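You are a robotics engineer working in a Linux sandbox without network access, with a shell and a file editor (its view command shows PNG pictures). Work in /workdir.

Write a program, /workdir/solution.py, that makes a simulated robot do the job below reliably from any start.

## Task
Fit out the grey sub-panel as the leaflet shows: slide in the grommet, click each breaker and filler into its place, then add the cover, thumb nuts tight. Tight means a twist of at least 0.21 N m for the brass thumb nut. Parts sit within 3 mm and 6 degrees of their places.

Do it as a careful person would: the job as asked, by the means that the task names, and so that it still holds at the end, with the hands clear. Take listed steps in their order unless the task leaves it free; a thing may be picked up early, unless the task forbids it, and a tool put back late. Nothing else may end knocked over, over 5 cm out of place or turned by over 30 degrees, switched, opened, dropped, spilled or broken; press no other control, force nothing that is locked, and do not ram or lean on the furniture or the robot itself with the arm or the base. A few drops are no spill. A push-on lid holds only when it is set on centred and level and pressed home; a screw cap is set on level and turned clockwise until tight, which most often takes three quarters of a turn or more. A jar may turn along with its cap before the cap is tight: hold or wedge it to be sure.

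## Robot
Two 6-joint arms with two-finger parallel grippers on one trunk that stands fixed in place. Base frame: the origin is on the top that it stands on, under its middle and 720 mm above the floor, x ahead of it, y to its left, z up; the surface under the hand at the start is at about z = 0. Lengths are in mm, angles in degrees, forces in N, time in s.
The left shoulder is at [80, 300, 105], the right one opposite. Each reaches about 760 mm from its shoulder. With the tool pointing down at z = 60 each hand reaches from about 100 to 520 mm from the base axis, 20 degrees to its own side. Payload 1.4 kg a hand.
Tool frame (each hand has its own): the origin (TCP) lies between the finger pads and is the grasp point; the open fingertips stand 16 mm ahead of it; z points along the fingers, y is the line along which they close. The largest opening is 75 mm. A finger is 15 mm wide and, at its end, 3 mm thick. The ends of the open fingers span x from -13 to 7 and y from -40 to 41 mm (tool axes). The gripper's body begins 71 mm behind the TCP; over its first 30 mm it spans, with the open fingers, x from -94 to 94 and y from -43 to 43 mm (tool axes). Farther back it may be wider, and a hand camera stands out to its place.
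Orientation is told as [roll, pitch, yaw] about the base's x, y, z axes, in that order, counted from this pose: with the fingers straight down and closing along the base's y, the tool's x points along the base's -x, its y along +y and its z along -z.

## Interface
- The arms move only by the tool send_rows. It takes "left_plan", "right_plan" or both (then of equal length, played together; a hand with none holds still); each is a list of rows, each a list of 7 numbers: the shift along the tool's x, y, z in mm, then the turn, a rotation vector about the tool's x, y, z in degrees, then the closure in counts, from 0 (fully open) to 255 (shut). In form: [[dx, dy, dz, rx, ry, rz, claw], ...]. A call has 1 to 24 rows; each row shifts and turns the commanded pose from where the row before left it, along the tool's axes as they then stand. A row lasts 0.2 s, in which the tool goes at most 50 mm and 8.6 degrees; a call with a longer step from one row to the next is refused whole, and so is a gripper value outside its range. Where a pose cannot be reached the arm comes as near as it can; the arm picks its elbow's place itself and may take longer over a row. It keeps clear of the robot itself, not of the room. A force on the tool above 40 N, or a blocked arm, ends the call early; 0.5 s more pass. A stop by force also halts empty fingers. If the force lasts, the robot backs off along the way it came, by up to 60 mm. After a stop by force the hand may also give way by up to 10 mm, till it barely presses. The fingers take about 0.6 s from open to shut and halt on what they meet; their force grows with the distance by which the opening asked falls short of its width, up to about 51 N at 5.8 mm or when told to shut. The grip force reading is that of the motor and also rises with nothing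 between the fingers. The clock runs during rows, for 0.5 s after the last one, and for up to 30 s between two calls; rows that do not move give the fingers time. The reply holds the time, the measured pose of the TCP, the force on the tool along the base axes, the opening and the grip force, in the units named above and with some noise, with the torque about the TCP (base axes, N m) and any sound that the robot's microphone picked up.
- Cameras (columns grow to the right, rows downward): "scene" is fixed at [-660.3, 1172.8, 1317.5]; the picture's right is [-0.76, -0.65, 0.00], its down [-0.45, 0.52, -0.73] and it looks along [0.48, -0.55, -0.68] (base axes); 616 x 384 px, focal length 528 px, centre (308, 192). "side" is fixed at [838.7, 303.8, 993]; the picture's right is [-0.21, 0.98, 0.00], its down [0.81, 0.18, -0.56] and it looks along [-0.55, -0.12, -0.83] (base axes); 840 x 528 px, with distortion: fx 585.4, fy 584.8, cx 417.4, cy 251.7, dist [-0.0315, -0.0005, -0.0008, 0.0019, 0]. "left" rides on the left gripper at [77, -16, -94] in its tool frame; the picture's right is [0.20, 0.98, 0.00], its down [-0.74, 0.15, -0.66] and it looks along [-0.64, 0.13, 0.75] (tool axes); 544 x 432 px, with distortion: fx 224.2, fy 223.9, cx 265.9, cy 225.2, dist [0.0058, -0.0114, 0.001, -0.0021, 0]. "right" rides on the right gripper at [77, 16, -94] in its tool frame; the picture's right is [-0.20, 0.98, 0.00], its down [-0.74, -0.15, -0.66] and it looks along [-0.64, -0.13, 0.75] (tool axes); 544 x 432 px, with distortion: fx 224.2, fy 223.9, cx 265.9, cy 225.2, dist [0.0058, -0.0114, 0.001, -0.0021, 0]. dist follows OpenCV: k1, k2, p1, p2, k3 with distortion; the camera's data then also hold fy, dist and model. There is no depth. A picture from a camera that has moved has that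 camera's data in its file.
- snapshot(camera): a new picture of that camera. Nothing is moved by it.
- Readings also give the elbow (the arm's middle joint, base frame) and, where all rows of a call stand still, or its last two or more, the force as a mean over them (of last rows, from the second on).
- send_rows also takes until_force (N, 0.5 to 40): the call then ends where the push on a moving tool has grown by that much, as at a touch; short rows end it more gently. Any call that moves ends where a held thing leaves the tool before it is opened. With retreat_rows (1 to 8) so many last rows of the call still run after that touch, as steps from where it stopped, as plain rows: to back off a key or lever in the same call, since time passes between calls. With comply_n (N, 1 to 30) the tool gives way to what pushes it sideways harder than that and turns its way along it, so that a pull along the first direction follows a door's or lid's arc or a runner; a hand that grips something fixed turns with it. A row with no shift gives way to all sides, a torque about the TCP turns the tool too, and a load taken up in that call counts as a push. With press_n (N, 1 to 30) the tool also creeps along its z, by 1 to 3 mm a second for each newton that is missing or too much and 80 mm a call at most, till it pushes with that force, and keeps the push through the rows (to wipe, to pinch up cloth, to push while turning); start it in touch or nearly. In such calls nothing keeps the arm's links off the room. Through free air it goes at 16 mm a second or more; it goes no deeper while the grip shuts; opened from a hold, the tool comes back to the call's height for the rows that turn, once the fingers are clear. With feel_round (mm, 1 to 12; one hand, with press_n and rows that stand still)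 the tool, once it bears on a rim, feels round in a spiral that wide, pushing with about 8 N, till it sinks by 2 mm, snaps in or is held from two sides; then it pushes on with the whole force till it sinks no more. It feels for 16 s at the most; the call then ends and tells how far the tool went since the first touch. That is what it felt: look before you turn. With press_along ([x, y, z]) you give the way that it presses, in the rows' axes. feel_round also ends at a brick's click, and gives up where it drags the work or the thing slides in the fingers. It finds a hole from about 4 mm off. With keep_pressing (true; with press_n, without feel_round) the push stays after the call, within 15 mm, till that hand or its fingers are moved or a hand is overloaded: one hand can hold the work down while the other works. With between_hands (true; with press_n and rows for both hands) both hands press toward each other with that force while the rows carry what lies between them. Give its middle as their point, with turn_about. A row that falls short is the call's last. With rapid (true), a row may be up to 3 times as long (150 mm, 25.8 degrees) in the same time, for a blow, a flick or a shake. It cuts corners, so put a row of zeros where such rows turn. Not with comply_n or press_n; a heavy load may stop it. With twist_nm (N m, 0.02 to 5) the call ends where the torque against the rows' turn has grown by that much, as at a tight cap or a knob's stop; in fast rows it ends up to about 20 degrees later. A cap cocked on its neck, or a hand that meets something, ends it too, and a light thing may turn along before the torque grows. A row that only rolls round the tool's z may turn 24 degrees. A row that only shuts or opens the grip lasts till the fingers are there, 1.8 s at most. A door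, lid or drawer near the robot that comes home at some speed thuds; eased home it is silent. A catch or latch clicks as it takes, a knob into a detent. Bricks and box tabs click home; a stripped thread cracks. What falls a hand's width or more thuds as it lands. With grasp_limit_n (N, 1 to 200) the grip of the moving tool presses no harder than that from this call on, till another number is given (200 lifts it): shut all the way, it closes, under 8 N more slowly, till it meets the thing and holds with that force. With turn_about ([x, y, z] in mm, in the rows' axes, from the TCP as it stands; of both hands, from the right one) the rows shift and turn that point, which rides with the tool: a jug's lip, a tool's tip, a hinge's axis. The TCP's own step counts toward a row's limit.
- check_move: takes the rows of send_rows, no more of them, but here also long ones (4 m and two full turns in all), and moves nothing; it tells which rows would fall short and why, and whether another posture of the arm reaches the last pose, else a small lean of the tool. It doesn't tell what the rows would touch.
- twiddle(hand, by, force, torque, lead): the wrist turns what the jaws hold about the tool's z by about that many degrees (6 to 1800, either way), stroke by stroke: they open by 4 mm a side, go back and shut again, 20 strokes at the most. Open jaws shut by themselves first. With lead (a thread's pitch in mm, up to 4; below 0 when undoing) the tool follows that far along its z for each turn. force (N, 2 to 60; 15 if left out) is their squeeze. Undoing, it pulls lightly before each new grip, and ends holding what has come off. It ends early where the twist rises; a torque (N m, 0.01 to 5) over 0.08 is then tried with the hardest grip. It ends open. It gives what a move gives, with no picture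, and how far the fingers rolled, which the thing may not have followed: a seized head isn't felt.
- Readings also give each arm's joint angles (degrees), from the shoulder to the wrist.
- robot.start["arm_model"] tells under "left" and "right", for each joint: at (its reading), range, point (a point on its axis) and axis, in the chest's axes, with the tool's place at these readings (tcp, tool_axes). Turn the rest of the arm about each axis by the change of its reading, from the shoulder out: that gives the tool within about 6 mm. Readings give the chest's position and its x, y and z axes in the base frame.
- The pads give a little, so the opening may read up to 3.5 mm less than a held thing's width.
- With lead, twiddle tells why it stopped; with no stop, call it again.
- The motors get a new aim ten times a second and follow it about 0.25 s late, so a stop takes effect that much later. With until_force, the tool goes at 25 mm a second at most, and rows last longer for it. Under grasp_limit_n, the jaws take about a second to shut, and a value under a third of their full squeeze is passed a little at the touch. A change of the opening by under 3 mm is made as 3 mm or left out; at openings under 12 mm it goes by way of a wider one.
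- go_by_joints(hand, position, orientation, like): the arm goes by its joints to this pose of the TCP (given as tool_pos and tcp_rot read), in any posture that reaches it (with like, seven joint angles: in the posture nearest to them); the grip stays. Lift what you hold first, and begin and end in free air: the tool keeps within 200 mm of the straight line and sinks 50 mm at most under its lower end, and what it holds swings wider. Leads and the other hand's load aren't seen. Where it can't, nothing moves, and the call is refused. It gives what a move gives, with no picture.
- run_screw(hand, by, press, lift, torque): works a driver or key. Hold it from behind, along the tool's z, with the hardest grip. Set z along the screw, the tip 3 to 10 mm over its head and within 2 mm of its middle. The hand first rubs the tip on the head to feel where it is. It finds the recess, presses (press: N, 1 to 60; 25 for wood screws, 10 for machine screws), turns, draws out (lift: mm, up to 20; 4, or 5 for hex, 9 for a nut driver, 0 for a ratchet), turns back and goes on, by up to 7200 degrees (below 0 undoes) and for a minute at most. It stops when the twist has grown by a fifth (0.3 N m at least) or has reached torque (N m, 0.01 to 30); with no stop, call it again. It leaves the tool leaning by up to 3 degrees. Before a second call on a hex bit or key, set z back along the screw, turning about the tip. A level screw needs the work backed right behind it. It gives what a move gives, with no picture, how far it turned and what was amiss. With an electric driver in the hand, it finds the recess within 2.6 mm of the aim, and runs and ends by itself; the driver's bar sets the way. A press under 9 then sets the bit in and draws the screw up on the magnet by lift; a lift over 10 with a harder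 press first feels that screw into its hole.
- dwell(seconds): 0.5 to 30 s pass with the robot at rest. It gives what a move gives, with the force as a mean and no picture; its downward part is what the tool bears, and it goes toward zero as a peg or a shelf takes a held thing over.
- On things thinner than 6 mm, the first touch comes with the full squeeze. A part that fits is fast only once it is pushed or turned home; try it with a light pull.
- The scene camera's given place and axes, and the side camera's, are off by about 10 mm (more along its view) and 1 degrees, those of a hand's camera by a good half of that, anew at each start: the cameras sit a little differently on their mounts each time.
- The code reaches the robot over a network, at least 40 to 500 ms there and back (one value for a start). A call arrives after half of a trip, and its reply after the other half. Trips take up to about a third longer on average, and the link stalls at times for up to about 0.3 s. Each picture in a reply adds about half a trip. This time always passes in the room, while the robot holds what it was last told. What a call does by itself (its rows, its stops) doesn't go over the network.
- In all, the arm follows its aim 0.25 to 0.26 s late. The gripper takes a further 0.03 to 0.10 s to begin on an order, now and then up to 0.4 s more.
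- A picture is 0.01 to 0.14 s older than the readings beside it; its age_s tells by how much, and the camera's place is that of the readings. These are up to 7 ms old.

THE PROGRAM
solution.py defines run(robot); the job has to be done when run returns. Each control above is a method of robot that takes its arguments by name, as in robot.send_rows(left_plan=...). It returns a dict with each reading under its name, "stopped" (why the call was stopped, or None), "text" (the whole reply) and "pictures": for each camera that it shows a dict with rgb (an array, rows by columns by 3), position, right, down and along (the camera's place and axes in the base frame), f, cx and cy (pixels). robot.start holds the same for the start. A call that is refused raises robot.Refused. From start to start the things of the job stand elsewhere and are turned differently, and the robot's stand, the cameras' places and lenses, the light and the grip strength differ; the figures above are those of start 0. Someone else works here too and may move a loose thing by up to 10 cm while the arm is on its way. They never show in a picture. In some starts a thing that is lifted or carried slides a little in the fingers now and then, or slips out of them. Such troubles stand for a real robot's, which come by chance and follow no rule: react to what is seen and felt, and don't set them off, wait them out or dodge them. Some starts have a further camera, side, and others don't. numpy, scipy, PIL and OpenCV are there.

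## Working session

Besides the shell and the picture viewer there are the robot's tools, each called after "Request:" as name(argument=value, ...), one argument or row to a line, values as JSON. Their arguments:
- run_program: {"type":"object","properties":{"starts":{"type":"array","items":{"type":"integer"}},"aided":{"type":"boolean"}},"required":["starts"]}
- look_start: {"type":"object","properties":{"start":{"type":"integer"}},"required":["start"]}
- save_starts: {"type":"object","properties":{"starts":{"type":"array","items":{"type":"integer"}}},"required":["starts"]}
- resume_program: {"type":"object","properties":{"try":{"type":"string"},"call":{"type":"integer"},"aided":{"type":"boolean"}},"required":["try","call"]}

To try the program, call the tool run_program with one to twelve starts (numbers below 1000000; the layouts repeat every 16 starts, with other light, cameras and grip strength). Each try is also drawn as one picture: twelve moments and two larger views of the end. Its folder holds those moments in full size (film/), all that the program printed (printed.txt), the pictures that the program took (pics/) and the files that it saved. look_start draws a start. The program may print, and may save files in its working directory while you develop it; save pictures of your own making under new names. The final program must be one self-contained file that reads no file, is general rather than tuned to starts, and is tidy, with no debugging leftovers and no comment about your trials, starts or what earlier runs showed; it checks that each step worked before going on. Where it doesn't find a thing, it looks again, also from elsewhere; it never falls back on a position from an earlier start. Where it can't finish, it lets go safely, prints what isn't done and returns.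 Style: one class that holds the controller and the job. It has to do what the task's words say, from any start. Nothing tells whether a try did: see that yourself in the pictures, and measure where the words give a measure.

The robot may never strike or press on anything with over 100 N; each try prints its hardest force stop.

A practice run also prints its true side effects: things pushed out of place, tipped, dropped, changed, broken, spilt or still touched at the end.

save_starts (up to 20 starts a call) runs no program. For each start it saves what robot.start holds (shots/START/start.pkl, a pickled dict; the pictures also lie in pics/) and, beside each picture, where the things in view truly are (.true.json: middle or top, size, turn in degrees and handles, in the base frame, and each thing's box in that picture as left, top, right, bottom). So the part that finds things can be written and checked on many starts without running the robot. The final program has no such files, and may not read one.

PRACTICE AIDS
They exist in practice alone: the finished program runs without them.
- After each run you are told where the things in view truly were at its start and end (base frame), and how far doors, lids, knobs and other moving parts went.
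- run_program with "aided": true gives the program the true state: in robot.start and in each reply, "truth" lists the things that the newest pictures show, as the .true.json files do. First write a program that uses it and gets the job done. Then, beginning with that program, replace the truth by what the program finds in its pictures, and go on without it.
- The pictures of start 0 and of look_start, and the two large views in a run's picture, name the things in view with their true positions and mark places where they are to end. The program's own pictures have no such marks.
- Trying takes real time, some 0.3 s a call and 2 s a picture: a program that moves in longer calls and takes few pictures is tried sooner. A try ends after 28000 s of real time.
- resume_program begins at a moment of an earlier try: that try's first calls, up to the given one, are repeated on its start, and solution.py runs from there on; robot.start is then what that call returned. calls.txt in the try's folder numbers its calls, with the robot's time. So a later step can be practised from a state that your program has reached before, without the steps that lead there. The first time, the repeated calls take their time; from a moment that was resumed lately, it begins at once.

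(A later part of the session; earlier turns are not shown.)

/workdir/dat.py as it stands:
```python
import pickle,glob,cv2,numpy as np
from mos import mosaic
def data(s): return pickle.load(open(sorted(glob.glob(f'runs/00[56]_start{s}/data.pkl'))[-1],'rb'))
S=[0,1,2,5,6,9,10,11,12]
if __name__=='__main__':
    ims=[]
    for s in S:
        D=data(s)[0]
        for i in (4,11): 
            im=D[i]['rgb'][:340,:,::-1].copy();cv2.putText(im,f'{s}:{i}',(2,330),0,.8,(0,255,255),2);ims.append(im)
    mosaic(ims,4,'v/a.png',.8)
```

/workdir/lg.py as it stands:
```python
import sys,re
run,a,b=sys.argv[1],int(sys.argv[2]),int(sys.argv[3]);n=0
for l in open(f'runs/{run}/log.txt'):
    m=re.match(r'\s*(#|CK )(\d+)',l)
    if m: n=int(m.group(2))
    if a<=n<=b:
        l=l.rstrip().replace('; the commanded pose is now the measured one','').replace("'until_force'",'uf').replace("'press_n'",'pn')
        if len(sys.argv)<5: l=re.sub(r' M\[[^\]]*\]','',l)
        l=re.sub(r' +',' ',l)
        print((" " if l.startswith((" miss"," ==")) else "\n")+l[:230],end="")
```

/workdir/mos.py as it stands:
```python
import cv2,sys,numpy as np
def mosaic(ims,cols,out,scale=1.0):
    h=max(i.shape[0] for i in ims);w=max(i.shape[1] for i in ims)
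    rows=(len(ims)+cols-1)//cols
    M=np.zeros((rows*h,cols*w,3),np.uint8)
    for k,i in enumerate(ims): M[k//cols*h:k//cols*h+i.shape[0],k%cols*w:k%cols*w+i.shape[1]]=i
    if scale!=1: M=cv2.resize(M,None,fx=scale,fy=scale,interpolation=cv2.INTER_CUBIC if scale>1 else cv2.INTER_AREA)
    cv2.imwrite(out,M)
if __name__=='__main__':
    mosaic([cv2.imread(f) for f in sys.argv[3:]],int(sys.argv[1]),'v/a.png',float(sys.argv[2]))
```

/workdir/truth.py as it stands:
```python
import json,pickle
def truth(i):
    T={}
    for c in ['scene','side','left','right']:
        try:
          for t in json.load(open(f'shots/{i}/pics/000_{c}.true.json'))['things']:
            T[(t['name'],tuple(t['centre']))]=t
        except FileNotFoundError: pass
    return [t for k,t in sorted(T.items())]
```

```bash
cd /workdir; grep "^CK\|TAKE" runs/025_start4/log.txt | cut -c1-150 | sed -n 30,90p; grep "^CK" runs/025_start12/log.txt | cut -c1-150 | tail -22
```

```text
CK 534 advance 5 white missing [] t995 cpu 93
TAKE white97 right tilt 16 w 58 at [ 320. -433.    0.    0.    0.  127.] -> [ 348. -132.   14.    0.    0.  178.] last True cost 15
CK 558 advance 6 blue missing [] t1040 cpu 96
TAKE blue24 right tilt 75 w 58 at [ 361. -283.   12.   90.   -0.  -74.] -> [ 330. -331.   12.   90.    0.  -50.] last False cost 30
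CK 574 advance 6 blue missing [] t1068 cpu 100
TAKE blue98 right tilt 45 w 58 at [ 330. -332.   12.   90.    0.  -50.] -> [ 116. -104.    0.    0.    0.  100.] last False cost 20
CK 585 tidy t1085 cpu 102
CK 594 advance 6 blue missing [] t1103 cpu 104
TAKE blue99 right tilt 16 w 58 at [ 283. -357.    0.    0.    0.  -14.] -> [262.  -2.  14.   0.   0.  -2.] last True cost 11
CK 617 advance 7 white missing ['nut'] t1144 cpu 108
TAKE white12 right tilt 180 w 54 at [ 441. -110.   12.   90.   -0.  172.] -> [102.  25.  12.  90.   0. 149.] last False cost 31
CK 654 advance 7 white missing ['nut'] t1217 cpu 119
TAKE white100 left tilt 45 w 58 at [101.  26.  12.  90.   0. 149.] -> [296. 376.   0.   0.   0.  28.] last False cost 21
CK 694 advance 7 white missing ['nut', 'cover'] t1299 cpu 132
TAKE white102 left tilt 0 w 58 at [297. 374.   0.   0.   0.  28.] -> [262. -28.  14.   0.   0.  -2.] last True cost 9
CK 735 advance 8 yellow missing [] t1372 cpu 142
TAKE yellow11 right tilt 160 w 61 at [ 448. -163.   12.   90.    0.   22.] -> [ 340. -353.   12.   90.    0.  -35.] last False cost 35
CK 753 advance 8 yellow missing [] t1412 cpu 145
TAKE yellow106 right tilt 45 w 58 at [ 342. -352.   12.   90.    0.  -34.] -> [ 329. -342.    0.    0.    0.  140.] last False cost 25
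CK 770 advance 8 yellow missing [] t1445 cpu 148
TAKE yellow107 right tilt 16 w 58 at [ 331. -342.    0.    0.    0.  140.] -> [261. -53.  14.   0.   0. 178.] last True cost 15
CK 795 advance 9 blue missing [] t1489 cpu 150
CK 805 advance 9 blue missing ['blue'] t1514 cpu 153
TAKE blue108 right tilt 90 w 58 at [ 205. -232.   12.   90.    0.   -5.] -> [ 227. -359.   12.   90.    0. -165.] last False cost 31
CK 831 advance 9 blue missing [] t1568 cpu 164
TAKE blue109 right tilt 90 w 58 at [ 227. -360.   12.   90.    0. -166.] -> [ 229. -321.   12.   90.    0. -146.] last False cost 32
CK 847 advance 9 blue missing [] t1593 cpu 168
CK 861 advance 9 blue missing ['blue'] t1631 cpu 185
TAKE blue111 right tilt 45 w 58 at [ 247. -354.   12.   90.    0. -139.] -> [ 283. -302.    0.    0.    0.  166.] last False cost 24
CK 883 advance 9 blue missing [] t1672 cpu 189
TAKE blue112 right tilt 16 w 58 at [ 285. -300.    0.    0.    0.  166.] -> [260. -79.  14.   0.   0. 178.] last True cost 15
CK 909 advance 10 red missing [] t1717 cpu 191
TAKE red27 right tilt 180 w 61 at [ 385. -310.   25.   90.   -0.   93.] -> [ 394. -309.   25.   90.   -0.  -36.] last False cost 27
CK 925 advance 10 red missing [] t1745 cpu 192
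TAKE red113 right tilt 42 w 58 at [ 395. -309.   25.   90.    0.  -36.] -> [ 372. -314.    0.    0.    0.  155.] last False cost 19
CK 944 advance 10 red missing [] t1779 cpu 194
TAKE red114 right tilt 8 w 58 at [ 374. -315.    0.    0.    0.  155.] -> [ 258. -117.   14.    0.    0.  178.] last True cost 10
CK 969 advance 11 cover missing [] t1824 cpu 197
TAKE cover101 left tilt 10 w 12 at [312. 212.   0.   0.   0. -95.] -> [305. -67.  56.   0.   0. 178.] last True cost 12
CK 1121 tidy t2076 cpu 210
CK 1074 advance 4 yellow missing ['yellow'] t2225 cpu 387
CK 1158 tidy t2406 cpu 428
CK 1159 advance 4 yellow missing ['yellow'] t2408 cpu 429
CK 1243 advance 4 yellow missing ['yellow'] t2614 cpu 471
CK 1338 advance 4 yellow missing ['yellow'] t2820 cpu 508
CK 1368 advance 5 white missing [] t2876 cpu 515
CK 1384 advance 5 white missing [] t2903 cpu 518
CK 1402 advance 5 white missing [] t2935 cpu 521
CK 1427 advance 6 blue missing [] t2982 cpu 523
CK 1443 advance 6 blue missing [] t3011 cpu 528
CK 1461 advance 6 blue missing [] t3046 cpu 532
CK 1486 advance 7 white missing [] t3096 cpu 536
CK 1505 advance 7 white missing [] t3133 cpu 540
CK 1524 advance 7 white missing [] t3167 cpu 542
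CK 1550 advance 8 yellow missing [] t3216 cpu 544
CK 1568 advance 8 yellow missing ['blue'] t3255 cpu 547
CK 1593 advance 9 blue missing [] t3301 cpu 551
CK 1611 advance 9 blue missing [] t3332 cpu 553
CK 1622 tidy t3358 cpu 554
CK 1623 advance 9 blue missing ['blue'] t3360 cpu 554
CK 1654 advance 9 blue missing ['blue'] t3444 cpu 587
CK 1666 advance 9 blue missing ['blue'] t3501 cpu 620
```

```bash
cd /workdir; python3 lg.py 025_start4 782 797; echo; echo; python3 lg.py 025_start12 1472 1487; echo; cat ovs.py; sed -n 1,60p dev.py
```

```text
 #782 r 10 t1468 F[-0.5, -1.3, -1.2] w57.4
 #783 look r pan4:0.68/0.9 lea10:0.84/3.0 cov101:0.80/0.8 LOAD True 0.53>0.53 [0.1 0.1 0. ]
 #784 r 7 {uf: 15} t1472 F[-0.1, 0.7, -1.5] w57.4  miss [-3.3 3.4 1.4 -0. 0.2 -0. ]
 #785 look r pan4:0.56/0.9 cov101:0.80/0.7 LOAD True 0.79>0.58 [0. 0. 0.]
 #786 r 2 t1474 F[0.4, 0.8, -0.6] w57.4  miss [ 0.3 -0.6 -0.9 -0.2 -0. -0. ]
 #787 r 2 t1476 F[0.2, 0.4, -0.8] w57.4  miss [ 0.2 -0.3 -0.9 -0.2 -0. -0. ]
 #788 r 2 t1477 F[-1.9, -1.4, -1.9] w57.4  miss [-0.5 0.2 -0.6 -0.2 0.1 0. ]  == settle [-0.5 0. 10.4 -0.2 0.1 0. ]
 #789 r 6 {pn: 4} t1479 F[-0.3, 0.3, 3.3] w57.4  == press [-0.4 1.8 5.1 0.3 -0. -0. ]
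 #790 r 5 {pn: 12} t1480 F[-0.3, -0.3, 8.1] w57.4  == press [-0.4 1.6 3.1 0.3 -0.1 -0.1]
 #791 r 8 {pn: 30} t1483 F[-2.1, -5.5, 24.6] w57.4 heard: snap  == press [-1.1 2.5 -2.7 1.6 -0.8 -0.3]
 #792 r 5 {pn: 2} t1485 F[-2.2, -3.8, 8.5] w57.4  == press [-0.8 2.5 -1.5 1.1 -0.4 -0.3]
 #793 r 3 t1487 F[0.7, 0.5, 1.0] w68.4
 #794 r 7 t1489 F[0.2, 0.4, -1.1] w68.4  miss [ 0. 1.9 -16.7 -1.9 0.2 0.2]
 #795 look r PLACED yellow ('0.80', array([ 0.1, 1. , -0.2, 1.2, 0. , -0.4])) match 0.88
CK 795 advance 9 blue missing [] t1489 cpu 150
SHOVE blue63 right at [ 168. -261. 12. 90. -0. -12.] -> [ 208. -240. 12. 90. -0. -12.] room 4.6
 #796 r 3 t1494 F[-0.4, 0.8, 0.8] w35.0
 #797 r 24 t1498 F[0.9, 2.1, -1.5] w0.0 heard: pop stopped in row 12 (right hand): the held thing left the tool


 #1472 r 9 t3075 F[-0.2, -0.1, -1.1] w57.6
 #1473 look r pan24:0.61/0.2 cov25:0.92/0.2 LOAD True 0.60>0.83 [0. 0. 0.]
 #1474 r 7 {uf: 15} t3079 F[0.8, 0.2, -0.4] w57.6  miss [-0.5 0.1 1.5 -0.3 -0.1 0.2]
 #1475 look r pan24:0.55/0.5 cov25:0.67/0.1 LOAD True 0.69>0.60 [-0. 0. 0.]
 #1476 r 2 t3081 F[0.2, -0.9, -0.5] w57.6  miss [-0.6 0.3 -0.7 0. 0.2 -0. ]
 #1477 r 2 t3082 F[-0.1, 1.3, -1.1] w57.6  miss [-0.4 0. -0.8 0. 0.2 -0. ]
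 #1478 r 2 t3083 F[0.3, 0.7, -1.8] w57.6  miss [ 0. -0.3 -0.9 -0.2 -0.4 -0.1]
 #1479 r 2 t3084 F[0.2, -0.5, -1.2] w57.6  miss [-0. 0.1 0.7 0.1 -0.1 0.3]  == settle [ 0. 0.2 11.8 0.1 -0.1 0.3]
 #1480 r 6 {pn: 4} t3086 F[-0.4, -0.2, 3.4] w57.6  == press [ 0.3 0.6 5. 0.2 -0.2 0.4]
 #1481 r 5 {pn: 12} t3088 F[-0.8, -0.4, 10.7] w57.6  == press [-0.3 0.9 3.4 0.4 -0.4 0.3]
 #1482 r 8 {pn: 30} t3090 F[-1.4, -3.8, 27.0] w57.6 heard: snap  == press [-0.6 0.8 -3.9 0.6 -0.4 0. ]
 #1483 r 5 {pn: 2} t3092 F[-3.0, -2.4, 7.3] w57.6  == press [-0.1 1. -1.4 0.6 -0.4 0. ]
 #1484 r 3 t3094 F[0.4, 0.4, 0.8] w68.4
 #1485 r 7 t3096 F[-0.3, -0.3, -0.5] w68.4  miss [ 2.7 1.7 -11.7 -0.9 0.9 0.2]
 #1486 look r PLACED blue ('0.87', array([-0. , 0.5, -0.8, 0.3, 0.2, 0.5])) match 0.87
CK 1486 advance 7 white missing [] t3096 cpu 536
TAKE white80 right tilt 180 w 54 at [ 257. -574. 12. 90. -0. 91.] -> [ 266. -608. 12. 90. 0. -143.] last False cost 35
 #1487 r 24 t3106 F[-2.2, 2.9, -1.8] w75.2
import sys,cv2,glob
from mos import mosaic
run=sys.argv[1];cols=int(sys.argv[2]);sc=float(sys.argv[3]);box=[int(v) for v in sys.argv[4].split(',')] if ',' in sys.argv[4] else None
ims=[]
for n in sys.argv[5 if box else 4:]:
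    im=cv2.imread(f'runs/{run}/ov/{n}.jpg')
    if box: im=im[box[1]:box[3],box[0]:box[2]].copy();cv2.putText(im,n,(2,im.shape[0]-6),0,.6,(0,255,255),2)
    ims.append(im)
mosaic(ims,cols,'v/a.png',sc)
import glob,pickle,time,sys
from dat import *
exec(''.join(open(f).read() for f in sorted(glob.glob('src/[a-y]_*.py'))))
np.set_printoptions(precision=2,suppress=True,linewidth=200)
def fake(D):
    st=dict(D[0]['read']);st['pictures']={'left':D[0],'right':D[1]};return Record(start=st)
def drawfit(view,fits,s=1.0,text='',rows=350):
    im=cv2.resize((255*np.clip(view.rgb[:,:,::-1],0,1)**.8).astype(np.uint8),None,fx=s,fy=s,interpolation=cv2.INTER_CUBIC)
    for u,ok in fits:
        for p,w in zip(u,ok): cv2.circle(im,tuple((((p+.5)*s-.5)*16).astype(int).tolist()),12,(0,255,0) if w else (0,0,255),-1,cv2.LINE_AA,4)
    im=im[:int(rows*s)].copy();cv2.putText(im,text,(2,im.shape[0]-6),0,.6,(0,255,255),2);return im
def dots(view,fit): return edge_pixels(view,fit.edges,fit.pose)[1],fit.agrees
from truth import truth
KIND={'blue':'blue','yellow':'yellow','red':'red','green':'green','white':'white','black':'grommet','grey':'cover','brass':'nut','leaflet':'leaflet'}
def true_things(s):
    out=[]
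    for t in truth(s%16):
        k=KIND.get(t['name'].split()[0])
        if not k: continue
        x,y,z=t['centre'];a=t['yaw']
        if k in POLES and t['tilt']>45: T=shift(x,y,POLES[k]*PITCH/2-.4)@turn(Z,a+180*(k=='white'))@turn(Y,90)@turn(Z,90)@shift(z=-SHAPES[k].middle[2])
        elif k=='leaflet': T=shift(x,y)@turn(Z,a+90)@shift(-96.5)
        else: T=shift(x,y)@turn(Z,a+90*(k in('cover','grommet')))
        out.append((k,T))
    return out
def calibrate(s,verbose=False):
    D=data(s)[0];J=PanelFitter(fake(D));out=[];ab=J.absorb
    def absorb(view,thing,fit,floor):
        if thing and thing.kind=='panel':
            w=twist_between(thing.pose,fit.pose);out.append('%s%.1f/%.1f'%(view.arm.name[0],norm(w[:3]),norm(w[3:])))
        ab(view,thing,fit,floor)
    J.absorb=absorb
    for i,d in enumerate(D):
        J.read(d['read']);arm=J.arms[d['hand']=='left'];v=J.view_of(arm,d)
        ok=arm.panel_looks>=2 and J.track(v,J.panel) or J.seek_panel(v)
        arm.panel_looks+=ok
    J.absorb=ab
    if verbose: print(s,' '.join(out));print('  ',J.panel.pose[:2,3],J.arms[0].errors[:6],J.arms[1].errors[:6],np.sqrt(np.diag(J.covariance))[:6])
    return J,D
import zlib
def looks(run): return sorted(int(f.split('/')[-1][:-4]) for f in glob.glob(f'runs/{run}/lk/*.pkl'))
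def state(run,n,kind='ck'):
    J=PanelFitter.__new__(PanelFitter);J.__dict__.update(pickle.load(open(f'runs/{run}/ck/{n}.pkl','rb')));return refresh(J)
def refresh(J):
    if not hasattr(J,"robot"): J.robot=Record()
    J.robot.check_move=lambda **k:{"text":""}
    for t in J.things+[a.load for a in J.arms if a.load]: t.shape=SHAPES[t.kind];t.__dict__.setdefault('seen_from',np.zeros(3))
    for a in J.arms: a.spheres=arm_spheres(a.side)
    return J
def prelook(run,n):
    pre,name,pic,tr=pickle.loads(zlib.decompress(open(f'runs/{run}/lk/{n}.pkl','rb').read()));J=PanelFitter.__new__(PanelFitter);J.__dict__.update(pickle.loads(pre))
    J.robot=Record(snapshot=lambda camera:{'pictures':{name:pic}});J.truth=tr;return refresh(J),J.arms[name=='left'],pic
def crop(v,c,text='',z=3,h=100,fits=()):
    im=drawfit(v,fits,z,rows=432);im=cv2.copyMakeBorder(im,h,h,h,h,0);c=(np.array(c)*z).astype(int).clip(0,(544*z,432*z))+h;im=im[c[1]-h:c[1]+h,c[0]-h:c[0]+h].copy()
    for i,t in enumerate(text.split('\n')): cv2.putText(im,t,(2,12+13*i),0,.42,(0,255,255))
    return im
```

```bash
cd /workdir; for p in "12 372" "12 553" "12 1072" "12 1158" "12 1622" "9 208" "11 480"; do set -- $p; echo; echo "== $1"; python3 lg.py 025_start$1 $(($2-3)) $2 | cut -c1-200 | grep -v "^CK\|^ERR"; done; cat runs/025_start12/calls.txt | sed -n 370,374p | cut -c1-300
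```

```text
== 12

 #369 r 2 t743 F[-0.3, -0.4, -0.4] w74.8  miss [-0.1 -0.2 -0.7 -0.1 0.1 -0.1]
 #370 r 3 t744 F[0.2, 0.7, 0.2] w57.6
 #371 r 5 t746 F[-0.3, -0.2, -2.0] w57.6  miss [ 0.1 0.1 -1.9 0.1 -0. 0. ]
 #372 r 24 t752 F[1.0, 2.2, -0.7] w0.0 stopped in row 24 (right hand): the held thing left the tool

== 12

 #550 r 2 t1151 F[-0.9, 2.0, -0.2] w75.2  miss [-0.6 -0.6 -0.4 0.1 0.1 0. ]
 #551 r 3 t1153 F[-1.8, 1.6, 0.0] w57.6
 #552 r 5 t1154 F[-0.4, -0.4, -1.2] w57.6  miss [-2.1 2.6 -9.6 1. 1.1 0.1]
 #553 r 24 t1160 F[0.5, -0.7, 0.5] w0.0 stopped in row 20 (right hand): the held thing left the tool

== 12

 #1069 r 3 t2212 F[-0.5, 0.0, 1.7] w57.6
 #1070 r 5 t2213 F[-0.6, 0.1, -1.2] w57.6  miss [-0.5 3.2 -3.8 0.8 0.3 -0.1]
 #1071 r 24 t2219 F[0.1, 0.3, -0.6] w57.6
 #1072 r 4 t2221 F[0.8, 1.3, -1.3] w2.0 stopped in row 4 (right hand): the held thing left the tool

== 12

 #1155 look r yel139:0.69/1.8
 #1156 r 2 t2403 F[1.9, -0.1, 0.4] w75.2  miss [-0.4 -0.1 -0.7 -0.2 -0.2 -0. ]
 #1157 r 3 t2405 F[-2.0, 0.9, 0.6] w57.6
 #1158 r 5 t2406 F[0.6, -0.7, -0.3] w35.2 stopped in row 5 (right hand): the held thing left the tool

== 12

 #1619 r 2 t3348 F[0.2, 0.5, -0.3] w75.2  miss [-0.4 0.7 0.1 0.3 0.2 -0. ]
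 #1620 r 3 t3350 F[-0.2, 0.2, -0.1] w57.6
 #1621 r 5 t3352 F[0.3, -0.1, -0.9] w57.6  miss [-1. 1.3 -3. 0.2 0.2 -0. ]
 #1622 r 24 t3358 F[-0.2, -0.5, -1.5] w0.0 stopped in row 24 (right hand): the held thing left the tool

== 9

 #205 r 2 t363 F[0.4, 0.2, 1.0] w74.9  miss [ 0.2 0.4 -0.7 0.1 -0.2 -0.2]
 #206 r 3 t364 F[-1.3, 1.7, 0.2] w57.3
 #207 r 5 t366 F[0.6, -0.2, -1.2] w57.3  miss [-0.2 0.7 -6.4 0.7 0.2 0.1]
 #208 r 17 t370 F[-2.0, -0.4, -1.0] w0.0 stopped in row 17 (right hand): the held thing left the tool

== 11

 #477 r 2 t788 F[0.3, -0.2, -0.5] w75.0  miss [-0.5 0.2 -1. 0.1 0.2 -0.1]
 #478 r 3 t790 F[0.4, -0.7, 1.2] w57.4
 #479 r 5 t791 F[-0.3, 0.1, -1.5] w57.4  miss [-3.6 3.2 -6.8 0.6 0.9 0.1]
 #480 r 24 t793 F[1.7, -1.1, 1.1] w0.0 heard: thud stopped in row 6 (right hand): the held thing left the tool
370 744.5 s send_rows
371 746.2 s send_rows
372 752.2 s send_rows
373 754.2 s send_rows
374 756.2 s send_rows
```

```bash
cd /workdir; cat src/a_geom.py src/b_shapes.py
```

```text
"""Fit out the sub-panel: grommet, breakers and fillers, cover and thumb nuts.

Lengths are in mm and angles in degrees; a pose is a 4 x 4 matrix. The hand cameras
find the things and, in the same filter, the errors of the arms' own readings.
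"""
import itertools
from types import SimpleNamespace as Record

import cv2
import numpy as np
from scipy.spatial.transform import Rotation

X, Y, Z = 0, 1, 2


def shift(x=0.0, y=0.0, z=0.0):
    """A translation; arrays give a stack of them."""
    offset = np.stack(np.broadcast_arrays(x, y, z), -1)
    pose = np.tile(np.eye(4), offset.shape[:-1] + (1, 1))
    pose[..., :3, 3] = offset
    return pose


def turn(axis, degrees):
    """A rotation about a coordinate axis; an array gives a stack of them."""
    angle = np.radians(degrees)
    pose = np.tile(np.eye(4), np.shape(angle) + (1, 1))
    i, j = (axis + 1) % 3, (axis + 2) % 3
    pose[..., i, i] = pose[..., j, j] = np.cos(angle)
    pose[..., j, i] = np.sin(angle)
    pose[..., i, j] = -np.sin(angle)
    return pose


def nudge(pose, twist):
    """The pose shifted, and turned about its own origin, along its parent's axes."""
    twist = np.asarray(twist, float)
    moved = shift(*(pose[:3, 3] + twist[..., :3]).T)
    moved[..., :3, :3] = Rotation.from_rotvec(twist[..., 3:], degrees=True).as_matrix() @ pose[:3, :3]
    return moved


def twist_between(start, end):
    """The twist with which nudge takes start to end."""
    spin = Rotation.from_matrix(end[..., :3, :3] @ np.swapaxes(start[..., :3, :3], -1, -2))
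    return np.concatenate([end[..., :3, 3] - start[..., :3, 3], spin.as_rotvec(degrees=True)], -1)


def inverse(pose):
    return np.linalg.inv(pose)


def carry(pose, points):
    """Points of the pose's frame, told in its parent's."""
    return points @ np.swapaxes(pose[..., :3, :3], -1, -2) + pose[..., None, :3, 3]


def norm(vectors):
    return np.linalg.norm(vectors, axis=-1)


def grid(*axes):
    """Every combination of the values, one array for each axis."""
    return [a.ravel() for a in np.meshgrid(*axes, indexing="ij")]


# The arms: six turning joints, each after a fixed step from the one before.
DOWN = turn(Y, 180)
JOINT_AXES = (Z, Y, Y, Y, X, Z)
JOINT_STEPS = shift(*np.transpose([(60, 0, 105), (20, 0, 0), (0, 0, 264), (245, 0, 60), (0, 0, -74), (0, 0, 0)]))
WRIST_TO_TOOL = DOWN @ shift(44, 0, 166.3)
JOINT_LOW = np.array([-144, -84, -68, -170, -84, -114])
JOINT_HIGH = np.array([144, 110, 81, -4.5, 84, 114])
SHOULDER_Y = 300

# An arm's errors, by their spread: for each joint an offset, a gain, a sag under the hand's weight
# and play; then the shift of the hand on the wrist, and the shift and turn of its camera.
ARM_ERRORS = np.array([3, 3, 3, 3, 3, 3,
                       0.1, 0.25, 0.15, 0.15, 0.1, 0.1,
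                       0.01, 0.07, 0.04, 0.8, 1.3, 0.1,
                       0.13, 0.07, 0.09, 0.12, 0.15, 0.08,
                       0.8, 0.8, 0.8, 5, 5, 5, 0.5, 0.5, 0.5])
TRUNK_ERRORS = np.array([4, 0.15, 1.2])  # Its height, roll and pitch over the table.
JOINT_ERRORS, PLAY, HAND_ERROR, MOUNT_ERROR = slice(0, 24), slice(18, 24), slice(24, 27), slice(27, 33)


def chain(side, joints):
    """The frames of the six links and of the tool; side is 1 on the left, -1 on the right."""
    frame, frames = shift(y=side * SHOULDER_Y), []
    for i, axis in enumerate(JOINT_AXES):
        frame = frame @ JOINT_STEPS[i] @ turn(axis, joints[..., i])
        frames.append(frame)
    return np.stack(frames + [frame @ WRIST_TO_TOOL], -3)


def solve_joints(side, tool):
    """The joint angles for tool poses; NaN where the arm is too short."""
    wrist = shift(-60, -side * SHOULDER_Y, -105) @ tool @ inverse(WRIST_TO_TOOL)
    swing = np.arctan2(wrist[..., Y, 3], wrist[..., X, 3])
    wrist = turn(Z, -np.degrees(swing)) @ wrist
    pitch = np.arctan2(wrist[..., X, Z], wrist[..., Z, Z])
    roll = -np.arcsin(np.clip(wrist[..., Y, Z], -1, 1))
    spin = np.arctan2(wrist[..., Y, X], wrist[..., Y, Y])
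    out, up = wrist[..., X, 3] - 20 + 74 * np.sin(pitch), wrist[..., Z, 3] + 74 * np.cos(pitch)
    upper, fore, span = 264, np.hypot(245, 60), np.hypot(out, up)
    with np.errstate(invalid="ignore"):
        lean = np.arctan2(out, up) - np.arccos((upper**2 + span**2 - fore**2) / (2 * upper * span))
        bend = np.arctan2(245, -60) - np.arccos((upper**2 + fore**2 - span**2) / (2 * upper * fore))
    return np.degrees(np.stack([swing, lean, bend, pitch - lean - bend, roll, spin], -1))


def error_terms(side, joints):
    """What each joint's offset, gain, sag and play is multiplied by at these joint angles."""
    links = chain(side, joints)
    levers = carry(links[..., 6, :, :], np.array([[-40.0, 0, -110]])) - links[..., :6, :3, 3]
    axes = np.stack([links[..., i, :3, axis] for i, axis in enumerate(JOINT_AXES)], -2)
    ones = np.ones_like(joints)
    return np.stack([ones, np.radians(joints), np.cross(axes, levers)[..., Z] / -100, ones], -2)


# The hands, told for the right one; the left one is its mirror image in y.
OPEN_WIDTH = 75.0
FINGER_OUTLINES = {
    -1: ((5.9, -23.1, -70.9), (5.6, -23.4, -47.7), (5.6, -8.1, -10.8), (5.5, -5.5, 4.3), (5.7, -3.1, 16.3),
         (5.8, 0.3, 14.5), (-7.2, -0.4, 15.3), (-53.5, -2.3, -38.8)),
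    1: ((-63.4, 2.6, -47.6), (-9.3, -1.0, 10.6), (4.8, -0.6, 16.5), (6.0, 1.9, 15.9), (5.7, 4.7, 1.3),
        (6.2, 6.6, -11.5), (5.8, 24.4, -53.5), (6.6, 23.7, -61.5), (-17.5, 16.7, -66.0)),
}


def claw_for(width):
    return int(round(np.clip(255 * (1 - width / OPEN_WIDTH), 0, 255)))


def camera_pose(picture):
    pose = shift(*picture["position"])
    pose[:3, :3] = Rotation.from_matrix(np.transpose([picture[axis] for axis in ("right", "down", "along")])).as_matrix()
    return pose


def arm_spheres(side):
    """Rows of link, x, y, z, radius and finger (-1, 1, or 0 for none) that cover an arm with its hand shut."""
    rows = [(1, 0, 0, z, 48, 0) for z in (165, 215, 264)]
    rows += [(2, x, 0, 60, 48, 0) for x in (50, 115, 180, 245)] + [(3, 0, 0, -74, 52, 0), (6, -44, 0, -125, 42, 0)]
    rows += [(6, x, y, -84, 13, 0) for x in (-83, -57, -31, -5) for y in (-32, -11, 11, 32)]
    rows += [(6, x, y - 16 * side, z, 14, 0) for x, z in ((88, -91), (96, -104), (70, -110)) for y in (-11, 11)]
    rows += [(6, 30, -8 * side, -115, 16, 0)] + [(6, -88, y, -61, 12.3, 0) for y in (-46, -23, 0, 23, 46)]
    for z in (14.5, 9, 3, -4, -11, -22, -35, -48, -62):
        radius = np.interp(z, (-48, -11, 4, 16), (11.5, 4, 2.7, 1.5))
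        edge = np.interp(z, (-48, 16), (-62, -6))
        for sign in (-1, 1):
            rows += [(6, x, sign * radius, z, radius, sign) for x in np.linspace(edge + radius, 6 - radius, 3)]
            rows += [(6, x, 0, z, 0, sign) for x in (edge, 6) if z > -40]
    return np.array(rows)


# Colours come in clouds: brightness against the table's (as a logarithm), redness, greenness, and their spreads.
CLOUDS = {
    "wood": [(0.2, 0.17, 0.01, 0.11, 0.05, 0.014), (0.05, 0.28, 0.01, 0.14, 0.06, 0.014), (-0.15, 0.35, 0.01, 0.18, 0.06, 0.015),
             (-0.5, 0.32, 0.01, 0.3, 0.055, 0.017)],
    "dark": [(-0.42, -0.03, -0.01, 0.3, 0.05, 0.014), (-0.15, 0.03, 0.005, 0.2, 0.05, 0.015), (-1.45, 0.13, -0.01, 0.35, 0.11, 0.02)],
    "sheen": [(0.22, 0.03, 0.005, 0.14, 0.035, 0.012)],
    "shade": [(-0.25, 0.06, 0.003, 0.22, 0.03, 0.01)],
    "light": [(0.46, -0.06, 0, 0.17, 0.06, 0.014)],
    "glare": [(0.55, 0.07, 0.015, 0.15, 0.04, 0.014)],
    "yellow": [(0.42, 0.2, 0.04, 0.15, 0.07, 0.018), (0.25, 0.43, 0.1, 0.24, 0.1, 0.03), (-0.3, 0.85, 0.19, 0.5, 0.13, 0.06)],
    "red": [(0.08, 0.4, -0.2, 0.25, 0.13, 0.05), (-0.5, 1.0, -0.46, 0.45, 0.25, 0.13)],
    "green": [(0.1, -0.15, 0.28, 0.25, 0.07, 0.1), (-0.6, -0.2, 0.58, 0.5, 0.16, 0.18)],
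    "blue": [(0.2, -0.48, -0.06, 0.23, 0.13, 0.02), (-0.5, -0.75, -0.09, 0.45, 0.22, 0.03)],
}

# The things are made of boxes. Each material has its clouds and its usual colour on a top and on a side.
MATERIALS = {
    "wood": ("wood", (0.52, 0.40, 0.28)),
    "steel": ("light glare sheen shade dark", (0.56, 0.57, 0.58), (0.38, 0.41, 0.43)),
    "floor": ("light glare sheen shade dark", (0.36, 0.39, 0.41)),
    "base": ("dark shade sheen", (0.20, 0.20, 0.21), (0.08, 0.08, 0.08)),
    "copper": ("wood dark shade glare yellow red", (0.90, 0.60, 0.42), (0.22, 0.12, 0.08)),
    "stud": ("light glare sheen shade dark", (0.75, 0.75, 0.75), (0.50, 0.52, 0.53)),
    "body": ("dark shade sheen", (0.17, 0.17, 0.18)),
    "blue": ("blue", (0.20, 0.36, 0.70)),
    "yellow": ("yellow glare", (0.77, 0.57, 0.14)),
    "red": ("red", (0.68, 0.13, 0.12)),
    "green": ("green", (0.18, 0.48, 0.23)),
    "white": ("light glare sheen shade", (0.74, 0.73, 0.70)),
    "plate": ("light glare sheen shade", (0.60, 0.61, 0.62)),
    "paper": ("light glare sheen shade dark yellow red green blue", (0.74, 0.73, 0.70)),
    "rubber": ("dark shade sheen", (0.12, 0.12, 0.13)),
    "brass": ("yellow glare light", (0.62, 0.43, 0.10)),
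    "other": (" ".join(CLOUDS), (0, 0, 0)),
}
NUMBER = {name: number for number, name in enumerate(MATERIALS)}


def shape(boxes):
    """Boxes (material, x range, y range, z range[, pose]) as arrays, with points along their edges."""
    boxes = [(*box, np.eye(4))[:5] for box in boxes]
    spans = np.array([box[1:4] for box in boxes], float)
    frames = np.array([box[4] for box in boxes]) @ shift(*spans.mean(-1).T)
    half = np.ptp(spans, axis=-1) / 2
    corners = carry(frames, half[:, None] * list(itertools.product((-1, 1), repeat=3))).reshape(-1, 3)
    middle = (corners.min(0) + corners.max(0)) / 2
    radius = norm(corners - middle).max()
    edges = [np.zeros((0, 6))]
    for box, frame, size in zip(boxes, frames, half):
        for axis in np.flatnonzero(size > 1.9) if box[0] != "other" else ():
            count = max(1, int(2 * size[axis] / np.clip(radius / 25, 2.5, 8)))
            spots = np.roll(np.transpose(grid((2 * np.arange(count) + 1) / count - 1, (-1, 1), (-1, 1))), axis, 1)
            edges.append(np.c_[carry(frame, spots * size), np.tile(frame[:3, axis], (len(spots), 1))])
    edges = np.vstack(edges)
    spans = zip(corners.min(0), corners.max(0))
    lattice = np.transpose(grid(*(np.linspace(low, high, min(int((high - low) / 22) + 2, 12)) for low, high in spans)))
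    return Record(boxes=boxes, frames=frames, half=half, material=np.array([NUMBER[box[0]] for box in boxes]), edges=edges,
                  corners=corners, middle=middle, radius=radius, footprint=lattice,
                  landmarks=corners[:8][np.argsort(corners[:8, Z])[:4]],
                  hull=np.r_[corners[::len(corners) // 50 + 1], edges[::len(edges) // 60 + 1, :3]])


def placed(pose, boxes):
    return [(*box[:4], pose @ box[4]) for box in boxes]


def about(half, centre=0.0):
    return centre - half, centre + half


def disc(material, radius, height, sides):
    chord = about(radius * np.tan(np.pi / sides))
    return [(material, about(radius), chord, height, turn(Z, 360 * i / sides)) for i in range(sides // 2)]


WALL_BESIDE_PANEL = 690.0
SIGHT = 350.0
BACK_OFF = 45.0
LIFT = 35.0
PITCH = 25.4
ROW_X = 45.0
SEAT_Z = 14.0
RIM_Z = 55.6
STUD_Y = 103.0
STUD_TOP = 76.6
THREAD_PITCH = 1.0
THREAD_TURN = 2160.0
TIGHT = 0.36
NOTCH = (-106.5, 0.0, 25.6)


def panel_boxes():
    """The panel's x points away from its notch."""
    boxes = [("floor", about(105), about(122), (0, 3)), ("steel", (105, 108), about(125), (0, RIM_Z)),
             ("steel", (-108, -105), about(18), (0, NOTCH[Z])), ("base", about(81.6), about(81.6), (3, SEAT_Z)),
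             ("copper", about(8), about(78), (SEAT_Z, 15.8))]
    for s in (-1, 1):
        boxes += [("steel", about(105), about(1.5, s * 123.5), (0, RIM_Z)),
                  ("steel", (-108, -105), (s * 18, s * 125), (0, RIM_Z)),
                  ("steel", about(11.7), (s * 125, s * 146.8), (0, 2.5)),
                  ("stud", about(5.1), about(5.1, s * STUD_Y), (3, 54.7)),
                  ("stud", about(2.3), about(2.3, s * STUD_Y), (54.7, STUD_TOP))]
        boxes += [("base", about(1.8, s * x), about(78), (SEAT_Z, 20.2)) for x in (13.2, 76.8)]
        boxes += [("base", about(81.6), (s * 78, s * 81.6), (SEAT_Z, 20.2))]
        boxes += [("copper", about(12, s * ROW_X), about(1.22, (i - 2.5) * PITCH), (SEAT_Z, 21.5)) for i in range(6)]
    return boxes


def breaker_boxes(colour, poles):
    """A breaker stands on its z = 0, with its length along x."""
    half = poles * PITCH / 2 - 0.4
    boxes = [("body", about(29), about(half), (0, 40)), (colour, about(18), about(half), (40, 54))]
    return boxes + ([("rubber", about(3.25), about(half - 6.2), (54, 61))] if colour != "white" else [])


def cover_boxes():
    """The cover's axes are the panel's when it is on."""
    sheet = (0, 2.5)
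    boxes = [("plate", about(25), about(78), sheet), ("rubber", about(6.25), about(30), (sheet[1], 26))]
    for s in (-1, 1):
        boxes += [("plate", (s * 65, s * 108), about(125), sheet), ("plate", about(65), (s * 78, s * 125), sheet)]
    return boxes


POLES = {"green": 2, "red": 2, "blue": 1, "yellow": 1, "white": 1}
SHAPES = {
    **{colour: shape(breaker_boxes(colour, poles)) for colour, poles in POLES.items()},
    "panel": shape(panel_boxes()),
    "cover": shape(cover_boxes()),
    "grommet": shape([("rubber", about(2.2), about(18), (4, 34))]
                     + [("rubber", (s * 2.2, s * 7), about(22), (0, 34)) for s in (-1, 1)]),
    "nut": shape(disc("brass", 13.4, (6.5, 18), 16) + disc("brass", 6.5, (0, 6.5), 6)),
    "leaflet": shape([("paper", (0, 3), about(210), (0, 301), shift(z=3) @ turn(Y, 30))]),
}


# The ways in which each kind can rest, and whether they are usual.
UPRIGHT, ON_SIDE, ON_END, UPSIDE_DOWN = np.eye(4), turn(X, 90), turn(Y, 90), turn(X, 180)
TUMBLES = {**{colour: [(UPRIGHT, 1), (ON_SIDE, 1), (ON_END, 0)] for colour in POLES},
           "white": [(UPRIGHT, 1), (ON_SIDE, 1), (ON_END, 0), (UPSIDE_DOWN, 0)], "grommet": [(UPRIGHT, 1), (ON_END, 0)],
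           "nut": [(UPRIGHT, 1), (ON_SIDE, 0), (UPSIDE_DOWN, 0)], "cover": [(UPRIGHT, 1)], "leaflet": [(UPRIGHT, 1)]}


def resting(kind, tumble):
    """The pose in which a thing, so tumbled, rests on the table over the origin."""
    corners = carry(tumble, SHAPES[kind].corners)
    low, high = corners.min(0), corners.max(0)
    return shift(*-(low + high)[:2] / 2, -low[Z]) @ tumble


def grasps(frame, width, yaws, tilts, fitting_tilt=-1, aside=0):
    """Grasps from above whose fingertips reach 6 mm past the frame's origin; at yaw 0 they close along its y."""
    return [Record(tool=frame @ turn(Z, yaw) @ DOWN @ shift(aside) @ turn(Y, tilt) @ shift(z=-10), width=width,
                   opening=min(width + 22, OPEN_WIDTH), tilt=abs(tilt), fits=abs(tilt) <= fitting_tilt, cost=aside / 4)
            for yaw in yaws for tilt in sorted({*tilts, *np.negative(tilts)})]


def breaker_grasps(colour, poles):
    height = SHAPES[colour].corners[:, Z].max()
    return (grasps(shift(z=26), 58, (90, 270), (0, 8, 16, 30, 60, 75, 90, 105, 120, 135), 16)
            + grasps(shift(z=30), 58, (90, 270), (37, 42, 45, 48, 53))
            + grasps(shift(z=31), 58, (90, 270), (0, 8, 16), 16, aside=12.3 * poles - 8.3)
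            + grasps(shift(z=26), poles * PITCH - 0.8, (0, 180), (0, 20, 45, 70, 90, 110))
            + grasps(shift(z=height / 2) @ turn(X, 90), height, (0, 180), (0, 20, 40, 140, 160, 180)))


GRASPS = {
    **{colour: breaker_grasps(colour, poles) for colour, poles in POLES.items()},
    "grommet": grasps(shift(z=21), 14, (90, 270), (0, 10, 20, 32, 44), 10)
    + grasps(shift(z=19), 44, (0, 180), (0, 20, 45, 70, 90, 110)),
    "cover": grasps(shift(z=14.5), 12.5, (90, 270), (0, 10, 20, 30, 40), 40),
    "nut": grasps(shift(z=11), 28, range(0, 360, 30), (0,), 0) + grasps(shift(z=13), 28, range(0, 360, 30), (20, 35, 45))
    + grasps(shift(z=9), 28, range(0, 360, 30), (135,)),
}


def spare_grasps(poles):
    """Grasps near a breaker's edges, for one that stands in a tight spot."""
    tilts, spots = range(0, 180, 15), [(x, 32) for x in (-20, 20)] + [(x, 47) for x in (-10, 0, 10)]
    return ([hold for x, z in spots for hold in grasps(shift(x, 0, z), poles * PITCH - 0.8, (0, 180), tilts)]
            + [hold for z in (9, 18, 33) for hold in grasps(shift(z=z), 58, (90, 270), tilts)])


SPARE_GRASPS = {**{colour: spare_grasps(poles) for colour, poles in POLES.items()},
                "cover": [hold for y in (-20, 20) for hold in grasps(shift(0, y, 16), 12.5, (90, 270), (0, 20, 40))],
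                "grommet": grasps(shift(z=27), 44, (0, 180), range(0, 180, 15)) + grasps(shift(z=24), 14, (90, 270), (20, 35), 35),
                "nut": grasps(shift(z=14), 28, range(15, 360, 30), (10, 20, 30, 40, 48))}


def row_of_places(x, colours):
    """The places of a row, from the panel's left; each is entered a little aside from the one before."""
    ends = np.cumsum([POLES[colour] for colour in colours])
    return [Record(kind=colour, pose=shift(x, (3 - end + POLES[colour] / 2) * PITCH, SEAT_Z),
                   lift=72, level=11, entered=5.2, home=2, aside=-5 * (end > POLES[colour])) for colour, end in zip(colours, ends)]


# What the leaflet shows, in its order. A part comes in from the height lift, is aimed at the height level
# is in below the height entered, and home below the height home.
PLACES = [Record(kind="grommet", pose=shift(*NOTCH) @ shift(z=-4), lift=50, level=37, entered=20, home=2.5, aside=0),
          *row_of_places(ROW_X, ("green", "yellow", "blue", "yellow", "white")),
          *row_of_places(-ROW_X, ("blue", "white", "yellow", "blue", "red")),
          Record(kind="cover", pose=shift(z=RIM_Z), lift=45, level=25, entered=5, home=3, aside=0),
          *(Record(kind="nut", pose=shift(0, y, RIM_Z + 2.5), lift=40, level=22, entered=11, home=11, aside=0)
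            for y in (STUD_Y, -STUD_Y))]
INVENTORY = [place.kind for place in PLACES] + ["leaflet"]


def gaps(points, frames, half):
    """The distance from each point to the nearest of the boxes; below zero inside one."""
    beyond = np.abs(carry(inverse(frames), points)) - half[:, None]
    return (norm(np.maximum(beyond, 0)) + np.minimum(beyond.max(-1), 0)).min(0)


def centred(grip, nominal):
    """A thing's pose in the tool's frame once the fingers have shut on it: they centre and square it."""
    _, _, _, _, tilt, _ = twist_between(nominal, grip)
    pivot = carry(grip @ inverse(nominal), np.zeros((1, 3)))[0]
    return shift(pivot[X], 0, pivot[Z]) @ turn(Y, tilt) @ nominal


def room_around(points, radii, things):
    """How far each of the spheres is from the nearest of the things, up to 40 mm."""
    room, radii = np.full(points.shape[:-1], 40.0), np.broadcast_to(radii, points.shape[:-1])
    low, high = points - (radii + 40)[..., None], points + (radii + 40)[..., None]
    for thing in things:
        corners = carry(thing.pose, thing.shape.corners)
        near = np.ones(room.shape, bool)
        for axis in (Z, Y, X):
            near &= (low[..., axis] < corners[:, axis].max()) & (high[..., axis] > corners[:, axis].min())
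        if near.any():
            distances = gaps(points[near], thing.pose @ thing.shape.frames, thing.shape.half) - radii[near]
            room[near] = np.minimum(room[near], distances)
    return room


def cheapest_chain(costs, is_goal, step_cost=6):
    """The cheapest way from pose 0 to a goal in up to four moves, as (grasp, pose) pairs, with its cost.

    costs[pose, grasp] is paid at both ends of a move."""
    values, choices = np.where(is_goal, 0, np.inf), []
    for _ in range(4):
        arrivals = costs + values[:, None]
        departures = costs + arrivals.min(0) + step_cost
        choices.append((departures.argmin(1), arrivals.argmin(0)))
        values = np.where(is_goal, 0, departures.min(1))
    steps, pose = [], 0
    for grasp_at, pose_by in reversed(choices):
        if not is_goal[pose]:
            steps.append((grasp_at[pose], pose_by[grasp_at[pose]]))
            pose = steps[-1][1]
    return values[0], steps


def gather(things):
    """The boxes of several things, in the base frame."""
    return Record(frames=np.concatenate([thing.pose @ thing.shape.frames for thing in things]),
                  half=np.concatenate([thing.shape.half for thing in things]),
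                  material=np.concatenate([thing.shape.material for thing in things]))


def cast(eyes, rays, boxes):
    """For each ray, from one eye or its own: how far along it the first box lies, its material and how level the face is."""
    back = inverse(boxes.frames).transpose(1, 0, 2)[:3].astype(np.float32)
    start = back[..., :3] @ np.float32(eyes).reshape(-1, 3).T + back[..., 3:]
    slope = 1 / (back[..., :3] @ np.float32(rays).T + 1e-12)
    middle, spread = -start * slope, np.float32(boxes.half.T[..., None]) * np.abs(slope)
    entries = middle - spread
    entry = entries.max(0)
    entry[(entry > (middle + spread).min(0)) | (entry < 0)] = np.inf
    box, ray = entry.argmin(0), np.arange(len(rays))
    hit = np.isfinite(entry[box, ray])
    level = np.where(hit, boxes.frames[box, Z, entries[:, box, ray].argmax(0)] ** 2, 1)
    return entry[box, ray], np.where(hit, boxes.material[box], NUMBER["wood"]), level
```

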